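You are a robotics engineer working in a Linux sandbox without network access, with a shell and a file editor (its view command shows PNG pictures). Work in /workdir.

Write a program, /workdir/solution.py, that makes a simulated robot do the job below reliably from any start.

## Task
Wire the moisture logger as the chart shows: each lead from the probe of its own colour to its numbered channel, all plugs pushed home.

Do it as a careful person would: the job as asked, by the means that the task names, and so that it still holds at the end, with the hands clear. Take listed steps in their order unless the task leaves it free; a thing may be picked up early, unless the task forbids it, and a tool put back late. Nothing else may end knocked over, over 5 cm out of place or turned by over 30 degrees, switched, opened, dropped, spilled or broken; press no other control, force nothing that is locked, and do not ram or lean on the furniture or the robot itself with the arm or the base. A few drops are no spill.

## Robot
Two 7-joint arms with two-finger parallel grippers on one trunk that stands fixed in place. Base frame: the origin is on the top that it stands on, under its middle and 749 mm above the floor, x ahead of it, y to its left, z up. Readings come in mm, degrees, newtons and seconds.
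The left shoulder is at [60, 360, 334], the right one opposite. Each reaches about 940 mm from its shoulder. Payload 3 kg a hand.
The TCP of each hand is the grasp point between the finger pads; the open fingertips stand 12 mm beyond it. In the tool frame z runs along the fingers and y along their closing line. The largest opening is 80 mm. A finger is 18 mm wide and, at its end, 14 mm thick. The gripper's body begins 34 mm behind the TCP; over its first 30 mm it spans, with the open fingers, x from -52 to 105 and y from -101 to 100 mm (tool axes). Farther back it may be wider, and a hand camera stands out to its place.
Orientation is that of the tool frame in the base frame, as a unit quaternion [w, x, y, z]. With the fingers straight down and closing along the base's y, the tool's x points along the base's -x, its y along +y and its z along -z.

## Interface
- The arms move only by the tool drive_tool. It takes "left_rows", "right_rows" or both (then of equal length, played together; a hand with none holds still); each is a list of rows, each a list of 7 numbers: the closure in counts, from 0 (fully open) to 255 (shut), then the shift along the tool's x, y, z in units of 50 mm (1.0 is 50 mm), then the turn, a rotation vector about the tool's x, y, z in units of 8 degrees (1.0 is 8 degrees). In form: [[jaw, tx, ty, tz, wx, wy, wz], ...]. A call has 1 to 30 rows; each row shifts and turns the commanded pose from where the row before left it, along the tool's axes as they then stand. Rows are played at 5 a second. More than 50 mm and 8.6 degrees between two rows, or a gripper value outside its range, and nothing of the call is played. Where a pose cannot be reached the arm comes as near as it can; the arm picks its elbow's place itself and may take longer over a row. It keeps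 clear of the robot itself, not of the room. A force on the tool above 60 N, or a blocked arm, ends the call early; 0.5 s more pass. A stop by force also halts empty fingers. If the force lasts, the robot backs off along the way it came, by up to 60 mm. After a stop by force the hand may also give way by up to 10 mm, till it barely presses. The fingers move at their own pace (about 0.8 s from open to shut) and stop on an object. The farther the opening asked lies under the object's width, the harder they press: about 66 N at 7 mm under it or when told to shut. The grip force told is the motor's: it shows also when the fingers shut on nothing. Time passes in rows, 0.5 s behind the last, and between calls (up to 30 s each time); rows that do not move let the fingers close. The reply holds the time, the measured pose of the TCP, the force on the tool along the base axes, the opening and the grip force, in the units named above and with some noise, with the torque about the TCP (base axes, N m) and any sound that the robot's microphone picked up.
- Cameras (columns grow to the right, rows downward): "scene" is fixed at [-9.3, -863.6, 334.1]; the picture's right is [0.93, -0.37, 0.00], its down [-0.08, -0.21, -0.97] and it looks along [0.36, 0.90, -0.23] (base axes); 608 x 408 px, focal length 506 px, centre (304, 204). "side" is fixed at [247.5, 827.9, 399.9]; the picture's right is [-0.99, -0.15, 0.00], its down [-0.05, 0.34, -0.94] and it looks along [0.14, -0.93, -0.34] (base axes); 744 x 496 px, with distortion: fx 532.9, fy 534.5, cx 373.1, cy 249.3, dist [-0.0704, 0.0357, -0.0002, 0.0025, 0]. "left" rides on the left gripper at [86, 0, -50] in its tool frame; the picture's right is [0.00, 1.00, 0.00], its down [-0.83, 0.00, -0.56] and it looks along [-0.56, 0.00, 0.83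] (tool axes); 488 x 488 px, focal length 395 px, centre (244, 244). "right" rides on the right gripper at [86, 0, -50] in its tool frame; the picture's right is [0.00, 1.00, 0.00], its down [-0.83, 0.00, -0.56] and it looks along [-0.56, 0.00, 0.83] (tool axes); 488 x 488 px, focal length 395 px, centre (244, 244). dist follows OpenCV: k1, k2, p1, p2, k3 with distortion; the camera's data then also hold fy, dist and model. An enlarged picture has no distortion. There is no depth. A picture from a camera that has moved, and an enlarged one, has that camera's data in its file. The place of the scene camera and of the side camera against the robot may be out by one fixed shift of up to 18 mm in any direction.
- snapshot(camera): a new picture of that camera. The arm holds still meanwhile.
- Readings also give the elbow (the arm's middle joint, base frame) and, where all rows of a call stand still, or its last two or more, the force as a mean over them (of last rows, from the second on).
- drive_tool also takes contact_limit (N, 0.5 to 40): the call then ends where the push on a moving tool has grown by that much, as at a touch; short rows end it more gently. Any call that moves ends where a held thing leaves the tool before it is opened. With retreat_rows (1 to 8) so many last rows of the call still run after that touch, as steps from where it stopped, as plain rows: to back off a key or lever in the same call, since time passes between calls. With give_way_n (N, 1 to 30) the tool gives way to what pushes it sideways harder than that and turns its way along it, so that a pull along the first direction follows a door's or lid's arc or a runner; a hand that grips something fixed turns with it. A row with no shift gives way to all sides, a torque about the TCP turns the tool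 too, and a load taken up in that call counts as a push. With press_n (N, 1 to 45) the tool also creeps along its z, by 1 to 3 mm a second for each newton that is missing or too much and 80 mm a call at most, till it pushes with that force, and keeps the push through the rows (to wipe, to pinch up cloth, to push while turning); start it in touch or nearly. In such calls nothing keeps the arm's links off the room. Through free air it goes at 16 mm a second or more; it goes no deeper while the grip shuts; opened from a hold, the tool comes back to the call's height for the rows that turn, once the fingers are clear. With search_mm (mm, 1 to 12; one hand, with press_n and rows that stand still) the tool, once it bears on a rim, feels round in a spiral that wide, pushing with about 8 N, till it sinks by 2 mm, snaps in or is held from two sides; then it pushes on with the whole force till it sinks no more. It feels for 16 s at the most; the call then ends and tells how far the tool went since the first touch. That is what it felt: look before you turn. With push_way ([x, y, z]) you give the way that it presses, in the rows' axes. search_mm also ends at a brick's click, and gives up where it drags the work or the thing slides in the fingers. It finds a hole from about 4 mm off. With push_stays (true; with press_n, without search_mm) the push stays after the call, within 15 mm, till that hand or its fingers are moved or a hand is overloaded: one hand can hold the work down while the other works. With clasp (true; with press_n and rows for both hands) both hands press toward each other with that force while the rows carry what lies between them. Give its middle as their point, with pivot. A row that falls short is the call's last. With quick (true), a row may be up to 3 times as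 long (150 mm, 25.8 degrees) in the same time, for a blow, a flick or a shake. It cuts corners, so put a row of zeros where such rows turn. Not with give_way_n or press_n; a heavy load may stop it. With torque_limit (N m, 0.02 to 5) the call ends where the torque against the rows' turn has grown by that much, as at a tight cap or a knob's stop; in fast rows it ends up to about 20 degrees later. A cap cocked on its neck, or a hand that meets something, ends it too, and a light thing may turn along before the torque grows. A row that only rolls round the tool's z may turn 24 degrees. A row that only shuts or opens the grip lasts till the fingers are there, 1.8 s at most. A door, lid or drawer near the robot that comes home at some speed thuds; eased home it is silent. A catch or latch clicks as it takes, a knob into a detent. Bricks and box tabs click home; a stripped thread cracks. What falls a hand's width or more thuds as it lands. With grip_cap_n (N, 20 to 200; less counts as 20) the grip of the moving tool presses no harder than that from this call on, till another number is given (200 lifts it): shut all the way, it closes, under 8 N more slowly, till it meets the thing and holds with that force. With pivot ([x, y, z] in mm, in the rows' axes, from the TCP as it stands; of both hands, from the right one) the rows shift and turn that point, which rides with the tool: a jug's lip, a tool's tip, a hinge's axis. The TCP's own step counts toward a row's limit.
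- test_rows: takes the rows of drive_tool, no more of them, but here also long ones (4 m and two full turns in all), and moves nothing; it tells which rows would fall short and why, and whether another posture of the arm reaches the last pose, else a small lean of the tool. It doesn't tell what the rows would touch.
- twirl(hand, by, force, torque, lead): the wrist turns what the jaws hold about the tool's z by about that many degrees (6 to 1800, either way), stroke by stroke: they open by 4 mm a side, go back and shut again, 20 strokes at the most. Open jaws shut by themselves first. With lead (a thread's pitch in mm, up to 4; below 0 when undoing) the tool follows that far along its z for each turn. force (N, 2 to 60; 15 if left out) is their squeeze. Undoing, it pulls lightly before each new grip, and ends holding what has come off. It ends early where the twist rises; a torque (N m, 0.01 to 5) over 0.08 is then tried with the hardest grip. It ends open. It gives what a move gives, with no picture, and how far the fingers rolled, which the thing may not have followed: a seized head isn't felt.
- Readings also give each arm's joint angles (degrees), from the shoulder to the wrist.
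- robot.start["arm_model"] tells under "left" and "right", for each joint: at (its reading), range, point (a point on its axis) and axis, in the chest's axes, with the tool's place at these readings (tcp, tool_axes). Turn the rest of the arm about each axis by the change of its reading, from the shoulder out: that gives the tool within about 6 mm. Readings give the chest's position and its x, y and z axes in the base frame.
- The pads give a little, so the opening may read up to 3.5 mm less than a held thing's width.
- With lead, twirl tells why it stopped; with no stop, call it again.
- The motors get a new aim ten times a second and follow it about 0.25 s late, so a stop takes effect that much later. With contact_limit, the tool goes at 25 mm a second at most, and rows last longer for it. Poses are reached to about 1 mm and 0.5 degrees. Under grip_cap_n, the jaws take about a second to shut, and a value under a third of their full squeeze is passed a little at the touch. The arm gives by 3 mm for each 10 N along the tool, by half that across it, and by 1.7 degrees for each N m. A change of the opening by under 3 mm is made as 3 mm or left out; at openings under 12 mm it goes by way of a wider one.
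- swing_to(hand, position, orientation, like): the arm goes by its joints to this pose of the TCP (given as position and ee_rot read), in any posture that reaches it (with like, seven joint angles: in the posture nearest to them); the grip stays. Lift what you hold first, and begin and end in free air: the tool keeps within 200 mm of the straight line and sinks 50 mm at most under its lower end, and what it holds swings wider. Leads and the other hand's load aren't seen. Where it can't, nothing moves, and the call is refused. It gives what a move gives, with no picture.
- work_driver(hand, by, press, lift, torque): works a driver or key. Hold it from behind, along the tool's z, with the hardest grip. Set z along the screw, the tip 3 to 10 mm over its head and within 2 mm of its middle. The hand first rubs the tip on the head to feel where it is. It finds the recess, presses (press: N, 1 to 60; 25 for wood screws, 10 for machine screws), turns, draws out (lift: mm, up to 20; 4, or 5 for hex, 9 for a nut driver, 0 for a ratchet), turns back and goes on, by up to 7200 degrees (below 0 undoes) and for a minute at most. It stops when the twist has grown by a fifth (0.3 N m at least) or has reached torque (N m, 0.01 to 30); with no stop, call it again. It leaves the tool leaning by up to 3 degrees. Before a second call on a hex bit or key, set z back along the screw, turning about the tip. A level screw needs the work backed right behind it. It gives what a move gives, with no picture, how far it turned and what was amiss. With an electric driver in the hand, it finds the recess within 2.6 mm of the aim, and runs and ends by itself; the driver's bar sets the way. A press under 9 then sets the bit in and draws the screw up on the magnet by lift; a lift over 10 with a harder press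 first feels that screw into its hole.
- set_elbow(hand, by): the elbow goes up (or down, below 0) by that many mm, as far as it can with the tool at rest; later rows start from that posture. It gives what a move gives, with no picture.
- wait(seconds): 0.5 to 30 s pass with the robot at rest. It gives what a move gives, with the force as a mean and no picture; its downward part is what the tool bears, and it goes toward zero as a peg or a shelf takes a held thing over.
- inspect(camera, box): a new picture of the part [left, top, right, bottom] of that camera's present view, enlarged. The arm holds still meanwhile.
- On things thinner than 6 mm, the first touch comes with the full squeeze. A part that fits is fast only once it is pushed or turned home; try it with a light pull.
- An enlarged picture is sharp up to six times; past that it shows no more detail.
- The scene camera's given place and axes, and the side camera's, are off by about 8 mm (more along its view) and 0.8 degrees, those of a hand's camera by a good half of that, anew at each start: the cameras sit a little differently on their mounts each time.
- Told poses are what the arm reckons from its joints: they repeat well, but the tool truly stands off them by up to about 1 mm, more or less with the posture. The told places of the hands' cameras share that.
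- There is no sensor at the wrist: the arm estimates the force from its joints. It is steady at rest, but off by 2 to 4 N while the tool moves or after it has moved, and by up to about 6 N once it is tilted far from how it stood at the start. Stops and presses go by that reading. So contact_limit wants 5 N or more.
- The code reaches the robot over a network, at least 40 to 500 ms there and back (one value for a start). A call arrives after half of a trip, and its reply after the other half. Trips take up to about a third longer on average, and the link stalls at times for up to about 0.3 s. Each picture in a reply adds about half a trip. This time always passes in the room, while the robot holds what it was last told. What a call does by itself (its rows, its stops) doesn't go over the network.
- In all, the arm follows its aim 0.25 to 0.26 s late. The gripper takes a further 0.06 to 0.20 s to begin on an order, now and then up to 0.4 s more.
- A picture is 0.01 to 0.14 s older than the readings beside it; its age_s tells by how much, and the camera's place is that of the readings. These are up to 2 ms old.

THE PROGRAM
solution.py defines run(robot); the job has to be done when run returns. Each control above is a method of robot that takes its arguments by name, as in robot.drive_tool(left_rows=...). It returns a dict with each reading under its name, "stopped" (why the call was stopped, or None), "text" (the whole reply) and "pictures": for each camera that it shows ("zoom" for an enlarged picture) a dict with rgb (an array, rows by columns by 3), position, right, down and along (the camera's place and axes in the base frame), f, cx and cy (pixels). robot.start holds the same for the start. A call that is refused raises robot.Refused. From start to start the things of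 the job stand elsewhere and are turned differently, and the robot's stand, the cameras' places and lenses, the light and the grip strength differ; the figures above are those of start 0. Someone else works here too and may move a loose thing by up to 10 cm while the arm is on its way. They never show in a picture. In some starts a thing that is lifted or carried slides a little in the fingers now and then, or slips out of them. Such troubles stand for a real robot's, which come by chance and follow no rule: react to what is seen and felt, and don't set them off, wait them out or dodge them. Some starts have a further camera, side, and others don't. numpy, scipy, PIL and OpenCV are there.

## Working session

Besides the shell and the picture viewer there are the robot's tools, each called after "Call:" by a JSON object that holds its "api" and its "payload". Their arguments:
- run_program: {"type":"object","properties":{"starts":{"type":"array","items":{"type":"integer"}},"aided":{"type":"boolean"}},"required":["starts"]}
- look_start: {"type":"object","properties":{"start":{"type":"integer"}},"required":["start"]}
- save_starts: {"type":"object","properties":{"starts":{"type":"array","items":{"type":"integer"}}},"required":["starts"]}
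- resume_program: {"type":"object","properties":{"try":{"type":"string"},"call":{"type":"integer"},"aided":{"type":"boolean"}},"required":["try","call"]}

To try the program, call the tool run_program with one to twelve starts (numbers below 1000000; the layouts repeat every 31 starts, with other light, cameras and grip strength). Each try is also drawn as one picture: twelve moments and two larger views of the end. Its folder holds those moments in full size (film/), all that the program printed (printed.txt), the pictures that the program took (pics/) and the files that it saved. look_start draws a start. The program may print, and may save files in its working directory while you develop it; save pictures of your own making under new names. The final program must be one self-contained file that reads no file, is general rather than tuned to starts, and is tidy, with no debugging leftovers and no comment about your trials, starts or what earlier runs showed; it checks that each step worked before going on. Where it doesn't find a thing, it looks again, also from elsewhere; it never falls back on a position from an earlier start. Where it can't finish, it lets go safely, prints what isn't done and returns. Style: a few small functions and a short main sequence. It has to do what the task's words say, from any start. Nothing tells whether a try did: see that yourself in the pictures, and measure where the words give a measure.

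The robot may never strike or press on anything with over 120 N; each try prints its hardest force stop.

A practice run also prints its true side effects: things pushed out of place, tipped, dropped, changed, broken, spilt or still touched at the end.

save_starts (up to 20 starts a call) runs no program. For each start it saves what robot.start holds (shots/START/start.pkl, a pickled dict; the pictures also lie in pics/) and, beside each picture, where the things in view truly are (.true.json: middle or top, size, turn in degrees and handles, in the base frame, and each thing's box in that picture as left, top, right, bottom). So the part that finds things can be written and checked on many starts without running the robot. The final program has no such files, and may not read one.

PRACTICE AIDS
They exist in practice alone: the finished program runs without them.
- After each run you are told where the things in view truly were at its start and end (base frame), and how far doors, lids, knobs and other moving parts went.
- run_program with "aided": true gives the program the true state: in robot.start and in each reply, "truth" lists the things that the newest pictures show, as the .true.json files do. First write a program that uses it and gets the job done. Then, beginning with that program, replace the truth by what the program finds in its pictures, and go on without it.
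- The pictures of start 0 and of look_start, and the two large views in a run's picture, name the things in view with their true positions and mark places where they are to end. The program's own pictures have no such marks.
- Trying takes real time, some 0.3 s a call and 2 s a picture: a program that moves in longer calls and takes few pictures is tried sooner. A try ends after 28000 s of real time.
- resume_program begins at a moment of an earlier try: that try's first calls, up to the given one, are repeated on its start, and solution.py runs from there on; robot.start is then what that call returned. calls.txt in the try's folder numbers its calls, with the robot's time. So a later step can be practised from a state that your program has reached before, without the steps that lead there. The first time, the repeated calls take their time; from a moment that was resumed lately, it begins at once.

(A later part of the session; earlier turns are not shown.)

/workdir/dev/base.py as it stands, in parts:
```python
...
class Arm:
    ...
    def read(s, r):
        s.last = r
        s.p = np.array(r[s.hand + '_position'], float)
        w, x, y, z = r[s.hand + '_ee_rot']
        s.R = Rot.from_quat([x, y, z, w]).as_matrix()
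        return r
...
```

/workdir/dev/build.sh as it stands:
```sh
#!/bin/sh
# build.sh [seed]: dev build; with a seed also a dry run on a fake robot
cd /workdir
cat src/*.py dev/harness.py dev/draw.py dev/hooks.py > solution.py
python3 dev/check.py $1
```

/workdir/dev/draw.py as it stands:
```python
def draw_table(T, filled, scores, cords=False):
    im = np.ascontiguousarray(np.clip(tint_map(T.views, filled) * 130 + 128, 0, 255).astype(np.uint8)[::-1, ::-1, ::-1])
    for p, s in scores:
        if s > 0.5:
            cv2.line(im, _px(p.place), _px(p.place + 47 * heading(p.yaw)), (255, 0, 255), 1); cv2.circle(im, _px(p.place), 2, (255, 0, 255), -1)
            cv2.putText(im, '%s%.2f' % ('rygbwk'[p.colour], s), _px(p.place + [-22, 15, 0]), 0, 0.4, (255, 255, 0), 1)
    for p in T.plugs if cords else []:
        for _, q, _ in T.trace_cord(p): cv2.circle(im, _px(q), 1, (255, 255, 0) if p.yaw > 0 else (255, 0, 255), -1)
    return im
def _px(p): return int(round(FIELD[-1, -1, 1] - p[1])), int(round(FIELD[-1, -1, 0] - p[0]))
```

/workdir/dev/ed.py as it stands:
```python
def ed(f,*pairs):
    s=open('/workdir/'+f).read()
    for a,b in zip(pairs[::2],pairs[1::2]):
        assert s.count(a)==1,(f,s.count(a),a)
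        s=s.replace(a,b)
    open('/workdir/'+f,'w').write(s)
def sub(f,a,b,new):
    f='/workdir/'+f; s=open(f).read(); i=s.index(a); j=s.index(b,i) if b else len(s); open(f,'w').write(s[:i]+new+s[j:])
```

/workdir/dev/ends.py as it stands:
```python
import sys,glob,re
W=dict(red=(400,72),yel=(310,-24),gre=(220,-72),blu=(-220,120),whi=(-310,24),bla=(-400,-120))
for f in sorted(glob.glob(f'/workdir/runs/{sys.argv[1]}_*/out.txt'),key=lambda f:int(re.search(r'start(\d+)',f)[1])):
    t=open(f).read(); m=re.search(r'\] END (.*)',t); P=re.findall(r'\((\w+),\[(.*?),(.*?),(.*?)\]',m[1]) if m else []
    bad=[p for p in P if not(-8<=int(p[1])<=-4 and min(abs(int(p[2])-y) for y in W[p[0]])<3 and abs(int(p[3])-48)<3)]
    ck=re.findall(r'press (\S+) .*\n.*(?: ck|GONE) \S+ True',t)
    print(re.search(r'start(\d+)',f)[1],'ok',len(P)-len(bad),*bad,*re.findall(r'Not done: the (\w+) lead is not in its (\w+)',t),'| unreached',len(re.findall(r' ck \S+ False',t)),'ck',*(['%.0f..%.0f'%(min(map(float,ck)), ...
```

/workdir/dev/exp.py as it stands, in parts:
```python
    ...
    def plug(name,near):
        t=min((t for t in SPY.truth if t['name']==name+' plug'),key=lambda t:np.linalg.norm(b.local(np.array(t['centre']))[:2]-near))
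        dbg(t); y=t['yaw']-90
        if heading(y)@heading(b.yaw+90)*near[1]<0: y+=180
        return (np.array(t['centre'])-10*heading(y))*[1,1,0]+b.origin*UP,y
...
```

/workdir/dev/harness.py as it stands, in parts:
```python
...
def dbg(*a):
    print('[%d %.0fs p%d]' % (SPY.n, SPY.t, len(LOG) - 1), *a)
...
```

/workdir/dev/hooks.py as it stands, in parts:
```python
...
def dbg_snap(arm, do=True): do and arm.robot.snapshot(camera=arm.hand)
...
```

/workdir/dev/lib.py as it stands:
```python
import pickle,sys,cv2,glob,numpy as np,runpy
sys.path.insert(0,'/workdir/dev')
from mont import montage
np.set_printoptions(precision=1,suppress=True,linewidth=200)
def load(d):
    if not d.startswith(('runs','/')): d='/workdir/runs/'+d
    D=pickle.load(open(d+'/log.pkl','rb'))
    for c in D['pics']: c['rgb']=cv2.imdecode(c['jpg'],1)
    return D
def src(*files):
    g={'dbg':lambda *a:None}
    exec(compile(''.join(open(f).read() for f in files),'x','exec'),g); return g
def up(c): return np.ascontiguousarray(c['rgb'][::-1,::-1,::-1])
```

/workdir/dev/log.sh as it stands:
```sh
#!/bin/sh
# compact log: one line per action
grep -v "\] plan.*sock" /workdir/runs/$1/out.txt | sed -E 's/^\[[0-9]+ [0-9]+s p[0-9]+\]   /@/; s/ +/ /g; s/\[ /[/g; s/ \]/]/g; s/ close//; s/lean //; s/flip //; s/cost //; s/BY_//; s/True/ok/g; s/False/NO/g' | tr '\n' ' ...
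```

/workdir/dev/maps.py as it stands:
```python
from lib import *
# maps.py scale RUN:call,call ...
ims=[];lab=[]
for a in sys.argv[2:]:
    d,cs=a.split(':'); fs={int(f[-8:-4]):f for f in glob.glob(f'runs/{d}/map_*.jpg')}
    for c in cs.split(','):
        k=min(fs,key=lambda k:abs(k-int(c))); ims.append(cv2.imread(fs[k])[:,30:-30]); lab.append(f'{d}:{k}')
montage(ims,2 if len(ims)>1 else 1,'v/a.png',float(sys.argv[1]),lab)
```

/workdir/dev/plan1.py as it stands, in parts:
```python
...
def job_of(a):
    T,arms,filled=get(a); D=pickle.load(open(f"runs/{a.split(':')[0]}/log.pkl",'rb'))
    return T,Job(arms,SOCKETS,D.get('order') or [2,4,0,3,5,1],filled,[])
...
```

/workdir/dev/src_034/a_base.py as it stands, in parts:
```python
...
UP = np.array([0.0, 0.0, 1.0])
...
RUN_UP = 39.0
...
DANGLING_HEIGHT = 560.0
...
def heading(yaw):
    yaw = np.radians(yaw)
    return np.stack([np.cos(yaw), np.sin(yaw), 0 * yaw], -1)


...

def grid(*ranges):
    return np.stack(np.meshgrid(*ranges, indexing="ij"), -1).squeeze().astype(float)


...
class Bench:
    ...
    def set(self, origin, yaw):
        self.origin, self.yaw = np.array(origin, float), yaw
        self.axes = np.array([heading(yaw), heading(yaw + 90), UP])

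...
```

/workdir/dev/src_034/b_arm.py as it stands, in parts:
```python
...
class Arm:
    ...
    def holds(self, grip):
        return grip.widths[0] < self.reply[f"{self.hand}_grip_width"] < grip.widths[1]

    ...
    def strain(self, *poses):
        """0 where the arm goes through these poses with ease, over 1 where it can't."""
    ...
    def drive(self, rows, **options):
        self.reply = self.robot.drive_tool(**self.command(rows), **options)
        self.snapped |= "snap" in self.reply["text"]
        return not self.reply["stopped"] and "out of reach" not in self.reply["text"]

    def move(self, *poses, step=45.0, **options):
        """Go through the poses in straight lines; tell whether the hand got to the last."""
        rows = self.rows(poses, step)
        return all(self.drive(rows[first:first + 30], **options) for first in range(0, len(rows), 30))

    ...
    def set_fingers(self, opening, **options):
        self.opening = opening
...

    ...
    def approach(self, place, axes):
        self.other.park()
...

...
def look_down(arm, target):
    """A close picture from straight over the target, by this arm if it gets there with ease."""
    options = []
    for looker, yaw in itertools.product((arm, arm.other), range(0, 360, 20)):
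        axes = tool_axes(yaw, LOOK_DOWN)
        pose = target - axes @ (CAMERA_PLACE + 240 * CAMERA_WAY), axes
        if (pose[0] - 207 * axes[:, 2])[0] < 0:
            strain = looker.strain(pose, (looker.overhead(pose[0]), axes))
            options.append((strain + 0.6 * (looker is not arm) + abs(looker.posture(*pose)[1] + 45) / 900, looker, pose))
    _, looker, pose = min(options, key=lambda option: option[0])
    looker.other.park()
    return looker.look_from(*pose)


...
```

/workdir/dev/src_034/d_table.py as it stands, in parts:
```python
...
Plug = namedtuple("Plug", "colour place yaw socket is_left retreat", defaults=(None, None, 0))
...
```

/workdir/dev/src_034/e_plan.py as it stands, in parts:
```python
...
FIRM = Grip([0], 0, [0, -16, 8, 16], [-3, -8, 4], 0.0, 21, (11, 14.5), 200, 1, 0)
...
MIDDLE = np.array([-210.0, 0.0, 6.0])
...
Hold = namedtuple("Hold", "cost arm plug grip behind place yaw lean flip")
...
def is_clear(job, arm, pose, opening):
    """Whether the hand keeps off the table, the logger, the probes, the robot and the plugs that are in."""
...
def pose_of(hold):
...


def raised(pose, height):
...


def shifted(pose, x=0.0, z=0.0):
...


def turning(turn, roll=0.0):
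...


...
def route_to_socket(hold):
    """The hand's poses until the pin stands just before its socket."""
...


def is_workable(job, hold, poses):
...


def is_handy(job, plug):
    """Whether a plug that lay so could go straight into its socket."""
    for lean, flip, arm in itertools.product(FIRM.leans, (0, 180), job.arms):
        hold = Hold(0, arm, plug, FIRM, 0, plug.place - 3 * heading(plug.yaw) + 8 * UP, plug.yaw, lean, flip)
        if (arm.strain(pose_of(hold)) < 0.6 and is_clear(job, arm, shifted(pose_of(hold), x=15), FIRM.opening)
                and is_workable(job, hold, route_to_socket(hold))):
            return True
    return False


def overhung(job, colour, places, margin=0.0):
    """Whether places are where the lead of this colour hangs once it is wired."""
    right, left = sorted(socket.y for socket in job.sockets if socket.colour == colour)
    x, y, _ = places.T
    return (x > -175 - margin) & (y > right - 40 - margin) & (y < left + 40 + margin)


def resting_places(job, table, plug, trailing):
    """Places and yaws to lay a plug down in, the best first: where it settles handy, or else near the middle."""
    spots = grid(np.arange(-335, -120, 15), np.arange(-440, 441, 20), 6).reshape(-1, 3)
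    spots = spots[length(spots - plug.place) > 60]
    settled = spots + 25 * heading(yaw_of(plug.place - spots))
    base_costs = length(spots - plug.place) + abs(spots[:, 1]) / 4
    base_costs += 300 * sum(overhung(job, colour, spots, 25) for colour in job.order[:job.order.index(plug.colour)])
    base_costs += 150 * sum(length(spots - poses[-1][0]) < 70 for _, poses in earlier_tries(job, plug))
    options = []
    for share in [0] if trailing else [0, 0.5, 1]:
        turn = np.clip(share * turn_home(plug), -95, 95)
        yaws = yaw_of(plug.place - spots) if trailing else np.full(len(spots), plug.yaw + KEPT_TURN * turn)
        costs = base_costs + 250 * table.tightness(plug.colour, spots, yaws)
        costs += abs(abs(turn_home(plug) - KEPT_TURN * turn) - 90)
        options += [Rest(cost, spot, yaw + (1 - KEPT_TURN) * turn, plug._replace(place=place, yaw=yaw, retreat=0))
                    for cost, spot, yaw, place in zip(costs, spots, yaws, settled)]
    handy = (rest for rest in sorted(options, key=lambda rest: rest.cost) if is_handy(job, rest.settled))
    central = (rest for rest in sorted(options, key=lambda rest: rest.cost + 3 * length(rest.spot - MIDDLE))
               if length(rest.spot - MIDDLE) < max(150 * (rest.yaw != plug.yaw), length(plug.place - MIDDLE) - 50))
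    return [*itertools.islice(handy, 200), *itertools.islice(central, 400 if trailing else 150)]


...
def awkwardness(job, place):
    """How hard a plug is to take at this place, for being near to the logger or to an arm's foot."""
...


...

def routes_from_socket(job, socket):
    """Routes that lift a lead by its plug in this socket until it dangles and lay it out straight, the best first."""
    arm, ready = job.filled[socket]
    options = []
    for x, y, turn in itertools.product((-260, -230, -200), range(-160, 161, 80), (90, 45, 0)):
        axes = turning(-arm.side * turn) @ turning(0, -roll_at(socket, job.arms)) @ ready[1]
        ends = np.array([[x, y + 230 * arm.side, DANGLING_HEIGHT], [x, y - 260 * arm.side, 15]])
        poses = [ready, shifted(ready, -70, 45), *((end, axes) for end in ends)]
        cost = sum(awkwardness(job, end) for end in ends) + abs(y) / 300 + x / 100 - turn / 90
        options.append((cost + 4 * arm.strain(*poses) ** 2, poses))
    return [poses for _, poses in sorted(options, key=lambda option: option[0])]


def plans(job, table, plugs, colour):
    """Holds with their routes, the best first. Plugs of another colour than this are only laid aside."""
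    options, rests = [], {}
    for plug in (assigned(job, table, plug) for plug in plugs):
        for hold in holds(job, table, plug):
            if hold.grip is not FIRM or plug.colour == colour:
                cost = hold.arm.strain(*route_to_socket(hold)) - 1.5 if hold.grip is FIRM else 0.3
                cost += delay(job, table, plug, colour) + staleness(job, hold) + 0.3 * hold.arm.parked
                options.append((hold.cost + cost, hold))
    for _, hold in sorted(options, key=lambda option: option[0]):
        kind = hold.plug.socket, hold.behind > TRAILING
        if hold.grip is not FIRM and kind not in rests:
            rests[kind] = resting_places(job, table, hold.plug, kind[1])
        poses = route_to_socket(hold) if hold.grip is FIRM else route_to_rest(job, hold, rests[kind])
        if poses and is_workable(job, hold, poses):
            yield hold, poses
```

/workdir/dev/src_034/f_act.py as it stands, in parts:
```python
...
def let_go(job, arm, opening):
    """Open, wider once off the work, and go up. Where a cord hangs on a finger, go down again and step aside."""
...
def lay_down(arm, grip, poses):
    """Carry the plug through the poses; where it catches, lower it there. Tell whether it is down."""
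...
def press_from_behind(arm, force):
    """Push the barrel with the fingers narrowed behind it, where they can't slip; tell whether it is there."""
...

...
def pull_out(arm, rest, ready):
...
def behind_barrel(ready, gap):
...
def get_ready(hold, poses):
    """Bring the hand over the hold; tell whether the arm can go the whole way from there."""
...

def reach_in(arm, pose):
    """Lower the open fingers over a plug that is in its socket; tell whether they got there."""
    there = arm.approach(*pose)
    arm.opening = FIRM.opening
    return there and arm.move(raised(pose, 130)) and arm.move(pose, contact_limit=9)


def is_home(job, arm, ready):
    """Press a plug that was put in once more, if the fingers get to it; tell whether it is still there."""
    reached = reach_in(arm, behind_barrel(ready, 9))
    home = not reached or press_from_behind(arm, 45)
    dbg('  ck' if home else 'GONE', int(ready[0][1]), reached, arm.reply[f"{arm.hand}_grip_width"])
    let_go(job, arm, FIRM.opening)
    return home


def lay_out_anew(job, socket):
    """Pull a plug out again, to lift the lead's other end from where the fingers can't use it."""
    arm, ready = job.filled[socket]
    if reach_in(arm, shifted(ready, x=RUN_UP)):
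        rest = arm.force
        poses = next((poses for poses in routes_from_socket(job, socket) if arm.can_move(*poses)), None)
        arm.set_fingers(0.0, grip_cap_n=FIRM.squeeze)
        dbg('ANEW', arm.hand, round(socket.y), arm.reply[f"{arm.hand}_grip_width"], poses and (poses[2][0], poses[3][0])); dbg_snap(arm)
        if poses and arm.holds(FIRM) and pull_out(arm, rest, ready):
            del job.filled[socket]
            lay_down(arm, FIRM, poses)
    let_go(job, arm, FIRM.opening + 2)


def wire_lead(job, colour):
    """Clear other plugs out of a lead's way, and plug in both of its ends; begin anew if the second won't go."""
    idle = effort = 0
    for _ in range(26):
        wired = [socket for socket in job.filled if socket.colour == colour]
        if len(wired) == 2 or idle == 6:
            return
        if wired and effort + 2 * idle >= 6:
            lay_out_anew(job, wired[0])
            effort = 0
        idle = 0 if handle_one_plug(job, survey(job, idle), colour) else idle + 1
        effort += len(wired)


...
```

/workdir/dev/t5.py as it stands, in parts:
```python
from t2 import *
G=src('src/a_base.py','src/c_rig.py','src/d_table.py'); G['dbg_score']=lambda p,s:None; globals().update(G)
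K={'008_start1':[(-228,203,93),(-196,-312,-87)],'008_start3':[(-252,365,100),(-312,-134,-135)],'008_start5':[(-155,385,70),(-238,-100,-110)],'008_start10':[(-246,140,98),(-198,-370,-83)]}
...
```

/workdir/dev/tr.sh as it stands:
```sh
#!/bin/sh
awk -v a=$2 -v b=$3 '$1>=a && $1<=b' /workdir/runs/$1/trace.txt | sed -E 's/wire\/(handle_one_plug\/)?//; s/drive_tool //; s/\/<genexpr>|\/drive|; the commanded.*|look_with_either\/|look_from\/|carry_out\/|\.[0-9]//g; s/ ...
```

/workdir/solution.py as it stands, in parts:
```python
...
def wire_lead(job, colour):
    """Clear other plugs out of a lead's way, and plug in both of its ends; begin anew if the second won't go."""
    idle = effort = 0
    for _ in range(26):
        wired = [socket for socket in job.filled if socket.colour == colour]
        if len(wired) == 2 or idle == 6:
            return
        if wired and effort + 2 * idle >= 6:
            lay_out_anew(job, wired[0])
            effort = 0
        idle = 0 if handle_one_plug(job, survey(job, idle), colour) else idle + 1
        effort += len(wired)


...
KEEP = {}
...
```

```bash
cd /workdir; python3 dev/ends.py 034; python3 dev/sum.py 034; grep -E "HOOKED|ANEW" runs/034_*/out.txt | cut -c10-130
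```

```text
129 ok 10 | unreached 0 ck -15..-9 resnap 0
133 ok 10 | unreached 0 ck -14..-8 resnap 0
135 ok 10 | unreached 0 ck -16..-10 resnap 0
136 ok 10 | unreached 0 ck -18..1 resnap 0
137 ok 10 | unreached 0 ck -14..-9 resnap 0
138 ok 10 ('black', 'channel') | unreached 0 ck resnap 0
139 ok 10 | unreached 0 ck -16..-8 resnap 0
140 ok 10 | unreached 0 ck -11..-8 resnap 0
141 ok 10 | unreached 0 ck -16..-6 resnap 0
142 ok 10 | unreached 0 ck -15..-9 resnap 0
143 ok 10 | unreached 0 ck -17..-6 resnap 0
145 ok 10 | unreached 0 ck -17..3 resnap 0
129 undone 0 idle 0 plans 22 gone 0 : wS bS kS GE rE RE R+ rE r+ G+ gE g+ W+ wE w+ B+ b+ K+ kE k+ Y+ y+
133 undone 0 idle 0 plans 24 gone 0 : bS wS GE GS rE R+ r+ G+ gE g+ KE B+ bS bE b+ WS W+ wE w+ K+ kE k+ Y+ y+
135 undone 0 idle 0 plans 25 gone 0 : bS GE gE g+ G+ YS wS rE r+ RE R+ w+ Wn Wn WS Wn W+ B+ b+ yC y+ Y+ KE KS KP K+ kE k+
136 undone 0 idle 0 plans 18 gone 0 : wE GE gS g+ G+ w+ W+ Rn RS r+ R+ b+ B+ KE K+ k+ Yn Yn YS Y+ y+
137 undone 0 idle 2 plans 23 gone 0 : gE rE WE W+ wE w+ gCc g+ G+ gE g+ R+ r+ k+ K+ BCc B+ b+ YSc Y+ y+
138 undone 1 idle 18 plans 47 gone 0 : wS GE gE gP G+ gP gS gEx gS gCx gC GE G+ gE g+ rS WE W+ w+ r+ RE R+ B+ bE b+ Y+ y+ KS K+
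139 undone 0 idle 0 plans 24 gone 0 : wS RCn RCn RC RS GEx gE GC G+ g+ WE W+ wE wE w+ bS R+ rE r+ B+ b+ KCc k+ K+ Y+ y+
140 undone 0 idle 0 plans 26 gone 0 : RE wS gE GEn GEn GE g+ GS GC GS G+ rE w+ W+ r+ R+ b+ BE B+ Y+ y+ KE Kx KS K+ kEx kSc k+
141 undone 0 idle 0 plans 18 gone 0 : RS gE GE g+ G+ rS wE w+ W+ R+ rE r+ B+ b+ k+ K+ Y+ y+
142 undone 0 idle 0 plans 33 gone 0 : RE wE gE GEx GC G+ gS g+ r+ REx RS RE R+ W+ wEc wP wSc wEx wSc wE+ BS WEx WS W+ w+ B+ bP b+ K+ k+ YS Y+ y+
143 undone 0 idle 0 plans 27 gone 0 : RS wE GE gE g+ G+ rS w+ WE W+ r+ R+ KE k+ KC KS KS KE K+ BEB BEn BCc b+ BEB BC B+ Y+ y+
145 undone 0 idle 0 plans 26 gone 0 : RS GE GE G+ gE gS g+ rE W+ wE w+ R+ rS r+ B+ bS b+ KS k+ KE K+ Yn Yn Yn YSn YSn YSn YE Y+ y+
[('C', 8), ('Cc', 4), ('Cn', 2), ('Cx', 1), ('E', 67), ('E+', 1), ('EB', 2), ('Ec', 1), ('En', 3), ('Ex', 7), ('F+', 146), ('FP', 5), ('Fn', 9), ('Fx', 1), ('S', 44), ('Sc', 4), ('Sn', 3)]
start133/out.txt:[613 1422s p130]   HOOKED [0. 0. 0.] [-183.4  -60.2  340.2] [ 2.6  1.8 -1. ]
start135/out.txt:[590 1255s p110]   HOOKED [0. 0. 0.] [-193.9   24.9  340.3] [1.7 0.9 0.1]
start135/out.txt:[879 1914s p155]   HOOKED [0. 0. 0.] [-25.2 298.1 340.3] [0.2 0.6 0.4]
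start137/out.txt:[378 825s p81] ANEW left -72 12.8 (array([-200.,  390.,  560.]), array([-200., -100.,   15.]))
start138/out.txt:[532 1022s p99] ANEW right 221 12.9 (array([-200., -150.,  560.]), array([-200.,  340.,   15.]))
start138/out.txt:[1363 2641s p236] ANEW right -400 12.9 None
start138/out.txt:[1372 2658s p239]   HOOKED [0. 0. 0.] [ -21.6 -399.4  340.4] [-0.6  0.7 -0.7]
start138/out.txt:[1440 2719s p245] ANEW right -400 12.9 None
start138/out.txt:[1509 2768s p251] ANEW right -400 12.5 None
start138/out.txt:[1578 2817s p257] ANEW right -400 12.5 None
start138/out.txt:[1665 2885s p269] ANEW right -400 12.5 None
start138/out.txt:[1734 2933s p275] ANEW right -400 12.5 None
start138/out.txt:[1803 2983s p281] ANEW right -400 12.5 None
start138/out.txt:[1872 3032s p287] ANEW right -400 12.5 None
start138/out.txt:[1959 3100s p299] ANEW right -400 12.5 None
start138/out.txt:[2028 3148s p305] ANEW right -400 12.5 None
start138/out.txt:[2097 3196s p311] ANEW right -400 12.5 None
start138/out.txt:[2166 3247s p317] ANEW right -400 12.5 None
start142/out.txt:[784 1607s p169] ANEW left -310 12.5 (array([-200.,  390.,  560.]), array([-200., -100.,   15.]))
```

```bash
cd /workdir; sh dev/log.sh 034_start138 | grep -E "black" | sed 's/drape 0.000. 0.000. 0.000.//' | cut -c1-220 | head -4; sh dev/tr.sh 034_start138 1312 1320 300 | sed 's/wire_lead.//'; grep test_rows runs/034_start138/trace.txt | grep lay_out | head -46 | sed -E 's/.*can_move//; s/[0-9.]+ mm and [0-9.]+ degrees//g' | cut -c1-150 | sort | uniq -c | sort -rn | head -5; python3 dev/maps.py 0.55 034_start138:1220,1255,1300,1620 034_start137:360 034_start142:770
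```

```text
[1231 2448s p220] 10 2 black (-296,-219,-109) SIDES left 16 0 3.1 -> (-245,-100) sock -400 took [0.5 0.1 1.2] 12.5 laid ok [-0.3 -0.3 2.] 12.5 
[1263 2513s p227] 10 2 black (-261,-135,-88) FIRM right 16 180 0.9 -> (-59,-400) sock -400 took [-0.2 -0.1 0.3] 12.5 push [-8.7 0.9 0.1] press -1.7 [-23. -1. 1.] ok 
Not done: the black lead is not in its channel.
1312 2622 left survey/look/picture/set_fingers posit=[344,-213,330] ft_fo=[-3,1,-0] grip_=79 joint=[54,21,8,89,4,77,-36]
1313 2622 snapshot None survey/look/picture  pic 236
1314 2626 swing_to left lay_out_anew/reach_in/approach/park/swing/swing_once posit=[389,339,723] ft_fo=[-1,0,-0] grip_=79 joint=[4,-21,-0,79,-0,121,0]
1315 2631 swing_to right lay_out_anew/reach_in/approach/swing/swing_once posit=[451,-438,330] ft_fo=[0,0,0] grip_=79 joint=[6,-36,-18,156,-13,42,-178]
1316 2634 right lay_out_anew/reach_in/move posit=[451,-437,120] ft_fo=[-0,0,1] grip_=21 joint=[73,-26,-101,156,-81,18,-130]
1317 2637 right lay_out_anew/reach_in/move posit=[450,-439,45] ft_fo=[0,0,1] grip_=21 joint=[91,-39,-122,149,-107,23,-112]
1318 2637 test_rows right lay_out_anew/can_move  right hand would fall short: row 3, 4, 5, 6 (row 3: joint 5, 6 at its end (1 is at the shoulder); short by 106 mm and 17 degrees; another posture of the arm reaches the last pose)
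1319 2637 test_rows right lay_out_anew/can_move  right hand would fall short: row 3, 4, 5, 6 (row 3: joint 5, 6 at its end (1 is at the shoulder); short by 96 mm and 9 degrees; another posture of the arm reaches the last pose)
1320 2637 test_rows right lay_out_anew/can_move  right hand would fall short: row 3, 4, 5, 6 (row 3: joint 5, 6 at its end (1 is at the shoulder); short by 102 mm and 8 degrees; another posture of the arm reaches the last pose)
     30   right hand would fall short: row 3, 4, 5, 6 (row 3: joint 5, 6 at its end (1 is at the shoulder); short by ; another posture of the arm reaches the 
      9   right hand would fall short: row 3, 4, 5, 6 (row 3: the arm can't take that pose from this posture; short by ; another posture of the arm reaches th
      3   right hand would fall short: row 3, 4, 5, 6 (row 3: joint 5, 6 at its end (1 is at the shoulder); short by ; no clear posture reaches the last pose 
      2   right hand would fall short: row 3, 4, 5, 6 (row 3: the arm can't take that pose from this posture; short by ; no clear posture reaches the last pos
      1   right hand would fall short: row 3, 4, 5 (row 3: joint 5, 6 at its end (1 is at the shoulder); short by ; another posture of the arm reaches the las
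```

View /workdir/v/a.png

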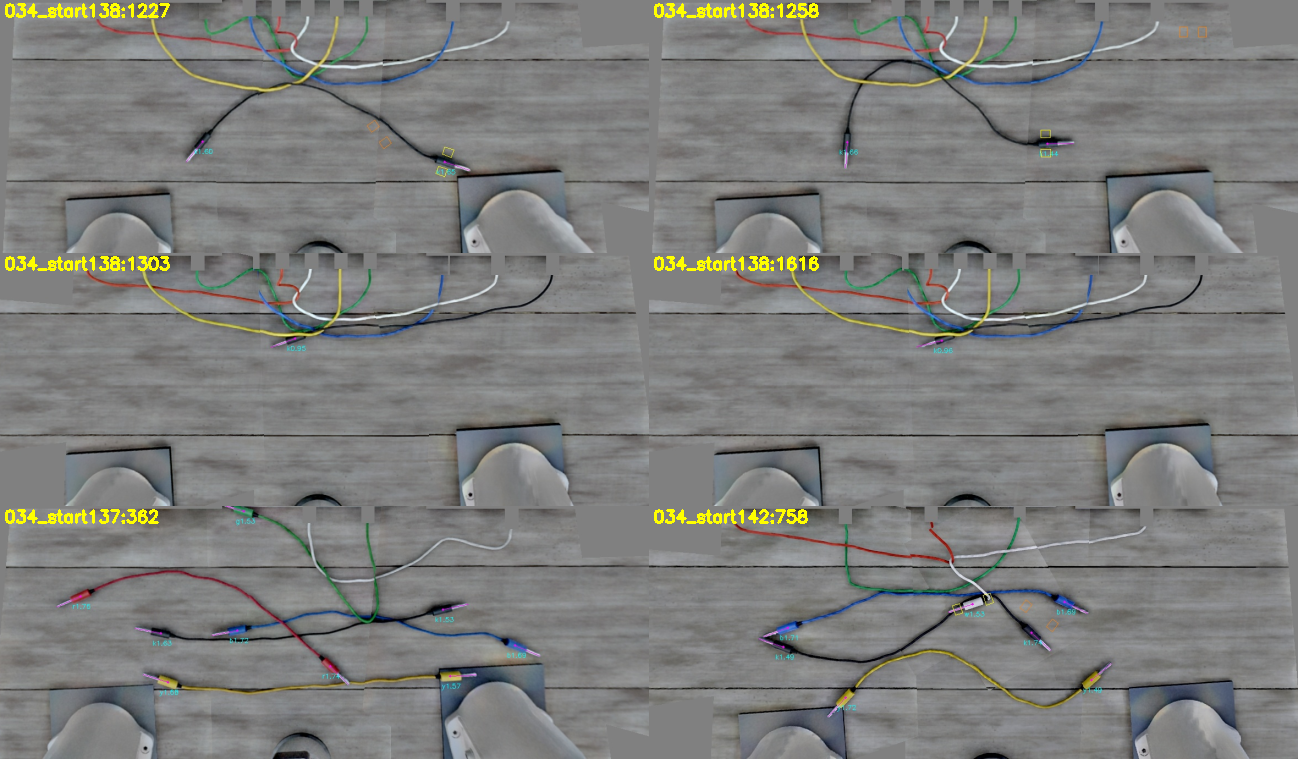

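```bash
cd /workdir; for s in 135 138 142; do sh dev/log.sh 034_start$s | grep -E "FIRM.*push.*back from" | sed -E 's/drape 0.000. 0.000. 0.000.//; s/back from.*//' | cut -c1-260; done; grep -E "passed its limit" runs/034_*/trace.txt | sed -E 's/runs.034_start//; s/.trace.txt//; s/ drive_tool//; s/\S*carry_out.//; s/.<genexpr>.drive//; s/joint=\S*//; s/\.[0-9]//g; s/stops so far[^N]*N//' | cut -c1-330
```

```text
[966 2124s p176] 10 2 black (-157,42,0) FIRM right -16 0 0.4 -> (-59,-401) sock -401 took [-0.2 -0.1 0.2] 12.5 push [-28.9 -6.6 -4.] press -1.8 [1. 0. 0.] NO 
[194 331s p43] 0 12 green (-177,-28,-163) FIRM left 16 0 0.4 -> (-59,-72) sock -72 took [-0.2 -0.8 1.] 12.9 push [-5.7 0.3 0.2] press -1.9 [-50. 3. 1.] NO press -12.2 [-50. 1. -0.] NO press -1.0 [0. -0. -2.] NO 
[342 606s p58] 1 11 green (-116,-134,-173) FIRM right 8 180 0.3 -> (-59,-72) sock -72 took [-0. 0.6 0.1] 12.5 push [-29.9 -0.8 4.9] push [-28.9 -3.3 6.4] press -2.2 [0. -0. 0.] NO 
[621 1263s p133] 5 7 white (-206,46,116) FIRM right 16 0 0.2 -> (-59,24) sock 24 took [0.8 0. 0.2] 12.5 push [-29.5 -1.1 5.4] press -2.0 [1. -1. -0.] NO 
[1046 2193s p223] 7 5 blue (-182,39,100) FIRM right 16 0 1.7 -> (-64,120) sock 120 took [0.2 0.6 3.8] 12.5 push [-33. -2. -7.9] press -1.3 [-1. 0. 0.] NO 
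139:1380 2753 left wire/is_home/press_from_behind/press/bear/drive posit=[469,-107,56] ft_fo=[-5,2,-1] grip_=11   stopped in row 4 (left hand): the force on the tool passed its limit at 60 N (the readings are from after the stop); the commanded pose is now the measured one
142:865 1818 left take/set_fingers/drive posit=[301,-87,21] ft_fo=[1,1,4] grip_=0   stopped in row 1 (left hand): the force on the tool passed its limit at 60 N (the readings are from after the stop); the commanded pose is now the measured one
142:1299 2733 right take/move posit=[209,-48,8] ft_fo=[0,-0,0] grip_=20   stopped in row 6 (right hand): the force on the tool passed its limit at 60 N (the readings are from after the stop); the commanded pose is now the measured one
143:460 858 right take/move posit=[296,-502,14] ft_fo=[-0,-0,0] grip_=21   stopped in row 6 (right hand): the force on the tool passed its limit at 60 N (the readings are from after the stop); the commanded pose is now the measured one
```

```bash
cd /workdir; sh dev/tr.sh 034_start138 205 262 220 | sed -E 's/wire_lead.handle_one_plug.//; s/joint=\S*//; s/push_home.//' | cut -d' ' -f1,4- | cut -c1-110 | awk 'NR<12 || NR%4==0'; grep -c snap runs/034_start138/trace.txt;  grep heard runs/034_start138/trace.txt | sed -E 's/^([0-9]+) .*(heard: [a-z, ]*).*/\1 \2/' | head -5; grep -h heard runs/03[14]_*/trace.txt | sed -E 's/.*(heard: [a-z]*).*/\1/' | sort | uniq -c
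```

```text
205 move posit=[432,-108,46] ft_fo=[-0,0,2] grip_=12 
206 posit=[432,-108,46] ft_fo=[-0,0,2] grip_=12 
207 enter posit=[465,-110,46] ft_fo=[-2,2,1] grip_=12  the left tool went since the first touch: [10, -0, 0] s
208 press/bear posit=[465,-110,46] ft_fo=[-10,4,3] grip_=12 
209 press/bear posit=[465,-110,46] ft_fo=[-15,4,3] grip_=12 
210 press/bear posit=[467,-110,46] ft_fo=[-15,2,3] grip_=12 
211 press/bear posit=[469,-110,46] ft_fo=[-18,2,3] grip_=12 
212 press/bear posit=[469,-110,46] ft_fo=[-23,2,4] grip_=12 
213 press/bear posit=[470,-111,46] ft_fo=[-29,4,5] grip_=12 
214 press/bear posit=[470,-111,46] ft_fo=[-34,4,4] grip_=12 
215 press/bear posit=[471,-111,46] ft_fo=[-37,5,4] grip_=12 
216 press/bear posit=[472,-111,45] ft_fo=[-41,5,3] grip_=12 
220 press/bear posit=[472,-111,45] ft_fo=[-35,-0,-0] grip_=12 
224 press/bear posit=[472,-111,45] ft_fo=[-12,-2,1] grip_=12 
228 press/bear posit=[471,-111,45] ft_fo=[-2,-0,1] grip_=12 
232 press_from_behind/press/bear posit=[438,-109,45] ft_fo=[-7,1,3] grip_=5 
236 press_from_behind/press/bear posit=[438,-109,46] ft_fo=[-28,4,2] grip_=5 
240 press_from_behind/press/bear posit=[444,-109,46] ft_fo=[-36,3,0] grip_=10 
244 press_from_behind/press/bear posit=[444,-109,46] ft_fo=[-50,4,0] grip_=9 
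248 press_from_behind/press/bear posit=[444,-108,46] ft_fo=[-27,0,-0] grip_=6 
252 press_from_behind/press/bear posit=[443,-108,47] ft_fo=[-8,-0,-0] grip_=6 
256 move posit=[471,-110,46] ft_fo=[-2,0,1] grip_=20 
260 pull_out/press/bear posit=[468,-110,45] ft_fo=[12,-2,1] grip_=12 
339
317 heard: snap
542 heard: pop
624 heard: snap
702 heard: snap
811 heard: snap
      3 heard: pop
    287 heard: snap
      1 heard: thud
```

```bash
cd /workdir; grep "heard: thud" runs/03[14]_*/trace.txt | cut -c1-200
python3 - <<'E'
import sys; sys.path.insert(0,'dev')
from ed import *
sub('src/e_plan.py','def is_handy(job, plug):','def overhung','''def firm_holds(job, plug):
    for lean, flip, arm in itertools.product(FIRM.leans, (0, 180), job.arms):
        yield Hold(0, arm, plug, FIRM, 0, plug.place - 3 * heading(plug.yaw) + 8 * UP, plug.yaw, lean, flip)


def is_handy(job, plug):
    """Whether a plug that lay so could go straight into its socket."""
    return any(hold.arm.strain(pose_of(hold)) < 0.6
               and is_clear(job, hold.arm, shifted(pose_of(hold), x=15), FIRM.opening)
               and is_workable(job, hold, route_to_socket(hold)) for hold in firm_holds(job, plug))


''')
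sub('src/e_plan.py','def routes_from_socket','def plans(job','''def plans_to_unplug(job, socket):
    """Holds with routes that pull a plug, lift its lead until it dangles and lay that out straight, the best first."""
    options = []
    for hold in firm_holds(job, Plug(socket.colour, MIDDLE, 0, socket)):
        arm, ready, routes = hold.arm, route_to_socket(hold)[-1], []
        for x, y, turn in itertools.product((-260, -230, -200), range(-160, 161, 80), (90, 45, 0)):
            axes = turning(-arm.side * turn) @ pose_of(hold)[1]
            ends = np.array([[x, y + 230 * arm.side, DANGLING_HEIGHT], [x, y - 260 * arm.side, 15]])
            poses = [shifted(ready, x=RUN_UP), ready, shifted(ready, -70, 45), *((end, axes) for end in ends)]
            cost = sum(awkwardness(job, end) for end in ends) + abs(y) / 300 + x / 100 - turn / 90
            routes.append((cost + 4 * arm.strain(*poses) ** 2, hold, poses))
        if is_clear(job._replace(filled=set(job.filled) - {socket}), arm, poses[0], FIRM.opening):
            options.append(min(routes, key=cost_of))
    return [option[1:] for option in sorted(options, key=cost_of)]


''')
ed('src/e_plan.py','sorted(options, key=lambda option: option[0])','sorted(options, key=cost_of)','sorted(options, key=lambda rest: rest.cost) if','sorted(options, key=cost_of) if')
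ed('src/b_arm.py','key=lambda option: option[0]','key=cost_of')
ed('src/a_base.py','def grid(*ranges):','def cost_of(option):\n    return option[0]\n\n\ndef grid(*ranges):')
sub('src/f_act.py','def reach_in(arm, pose):','def wire_lead','''def is_home(job, arm, ready):
    """Press a plug that was put in once more, if the fingers get to it; tell whether it is still there."""
    pose = behind_barrel(ready, 9)
    there = arm.approach(*pose)
    arm.opening = FIRM.opening
    reached = there and arm.move(raised(pose, 130)) and arm.move(pose, contact_limit=9)
    home = not reached or press_from_behind(arm, 45)
    dbg('  ck' if home else 'GONE', int(ready[0][1]), reached, arm.reply[f"{arm.hand}_grip_width"])
    let_go(job, arm, FIRM.opening)
    return home


def lay_out_anew(job, socket):
    """Pull a plug out again, to lift the lead's other end from where the fingers can't use it."""
    for hold, (seat, *poses) in plans_to_unplug(job, socket):
        arm = hold.arm
        if get_ready(hold, [seat, *poses]):
            if arm.move(raised(seat, 130)) and arm.move(seat, contact_limit=9):
                rest = arm.force
                arm.set_fingers(0.0, grip_cap_n=FIRM.squeeze)
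                dbg('ANEW', arm.hand, hold.lean, hold.flip, round(socket.y), arm.reply[f"{arm.hand}_grip_width"], poses[2][0], poses[3][0]); dbg_snap(arm)
                if arm.holds(FIRM) and pull_out(arm, rest, poses[0]):
                    del job.filled[socket]
                    lay_down(arm, FIRM, poses)
            let_go(job, arm, FIRM.opening + 2)
            return
        dbg('  NOT READY TO PULL')


''')
E
python3 - <<'E'
import sys; sys.path.insert(0,'/workdir/dev')
from plan1 import *
for a in ('034_start138:1303','031_start125:86'):
    T,job=job_of(a)
    for s in SOCKETS[::2]+[SOCKETS[5]]:
        t=time.time(); P=plans_to_unplug(job,s); print(a,s.y,len(P),*['%s%d/%d y%d %.1f'%(h.arm.hand[0],h.lean,h.flip,r[3][0][1],h.arm.strain(*r)) for h,r in P[:5]],'%.1fs'%(time.time()-t),sep=' | ')
E
```

```text
runs/034_start135/trace.txt:589 1255.1 drive_tool left wire/wire_lead/handle_one_plug/carry_out/let_go/is_draped/<genexpr>/picture/set_fingers/drive posit=[259.0,-108.8,336.2] ft_fo=[1.7,0.8,0.1] grip
034_start138:1303 | 400 | 16 | l-16/0 y390 0.3 | l0/0 y390 0.7 | l-16/180 y390 0.6 | l8/0 y390 0.8 | l0/180 y390 0.7 | 0.1s
034_start138:1303 | 220 | 8 | r16/0 y-150 0.2 | r8/0 y-150 0.2 | r16/180 y-150 0.5 | r8/180 y-150 0.5 | l8/0 y390 0.6 | 0.1s
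034_start138:1303 | -310 | 16 | r-16/0 y-150 0.6 | r-16/180 y-150 0.6 | r0/0 y-150 0.9 | r0/180 y-150 0.9 | l16/0 y390 1.0 | 0.1s
034_start138:1303 | 72 | 6 | r16/0 y-150 0.2 | l16/0 y390 0.2 | r16/180 y-150 0.5 | r8/180 y-150 0.5 | l8/180 y310 0.3 | 0.1s
034_start138:1303 | -72 | 6 | l16/0 y390 0.0 | r16/0 y-150 0.5 | r16/180 y-150 0.5 | r8/180 y-150 0.5 | l8/180 y310 0.3 | 0.1s
034_start138:1303 | 24 | 6 | r16/0 y-150 0.2 | l16/0 y390 0.0 | r16/180 y-150 0.5 | r8/180 y-150 0.5 | l8/180 y310 0.3 | 0.1s
034_start138:1303 | -400 | 16 | r-16/0 y-150 0.6 | r-16/180 y-150 0.7 | r0/0 y-150 0.9 | r0/180 y-150 0.9 | r8/0 y-150 1.1 | 0.1s
031_start125:86 | 400 | 16 | l-16/0 y310 0.3 | l0/0 y310 0.6 | l8/0 y310 0.6 | l16/0 y310 0.7 | l16/180 y310 1.4 | 0.1s
031_start125:86 | 220 | 8 | l8/0 y310 0.6 | l16/0 y310 0.7 | r16/0 y-230 1.2 | r16/180 y-230 1.2 | r8/0 y-230 1.4 | 0.1s
031_start125:86 | -310 | 16 | l-16/0 y310 0.5 | l0/0 y310 0.8 | l0/180 y390 0.8 | l8/0 y310 0.9 | l8/180 y390 0.9 | 0.1s
031_start125:86 | 72 | 6 | l16/0 y310 0.7 | r16/0 y-230 1.2 | r16/180 y-230 1.2 | r8/180 y-230 1.4 | l8/180 y230 1.5 | 0.1s
031_start125:86 | -72 | 6 | l16/0 y310 0.7 | r16/0 y-230 1.2 | r16/180 y-230 1.2 | r8/180 y-230 1.4 | l8/180 y230 1.5 | 0.1s
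031_start125:86 | 24 | 6 | l16/0 y310 0.7 | r16/0 y-230 1.2 | r16/180 y-230 1.2 | r8/180 y-230 1.4 | l8/180 y230 1.5 | 0.1s
031_start125:86 | -400 | 4 | l16/0 y310 1.2 | r16/0 y-230 1.2 | r16/180 y-230 1.2 | l16/180 y230 1.6 | 0.1s
```

```bash
cd /workdir; timeout 100 sh dev/build.sh; cp -r src dev/src_035; python3 - <<'E'
s=open('solution.py').read()
old="        if wired and effort + 2 * idle >= 6:\n"
assert old in s
s=s.replace(old,"        if wired and (effort + 2 * idle >= 6 or job.order.index(colour) % 2 and colour not in KEEP.setdefault('forced', [])):\n            KEEP.setdefault('forced', []).append(colour)\n")
open('solution.py','w').write(s)
E
```

```text
unused ['os']
```

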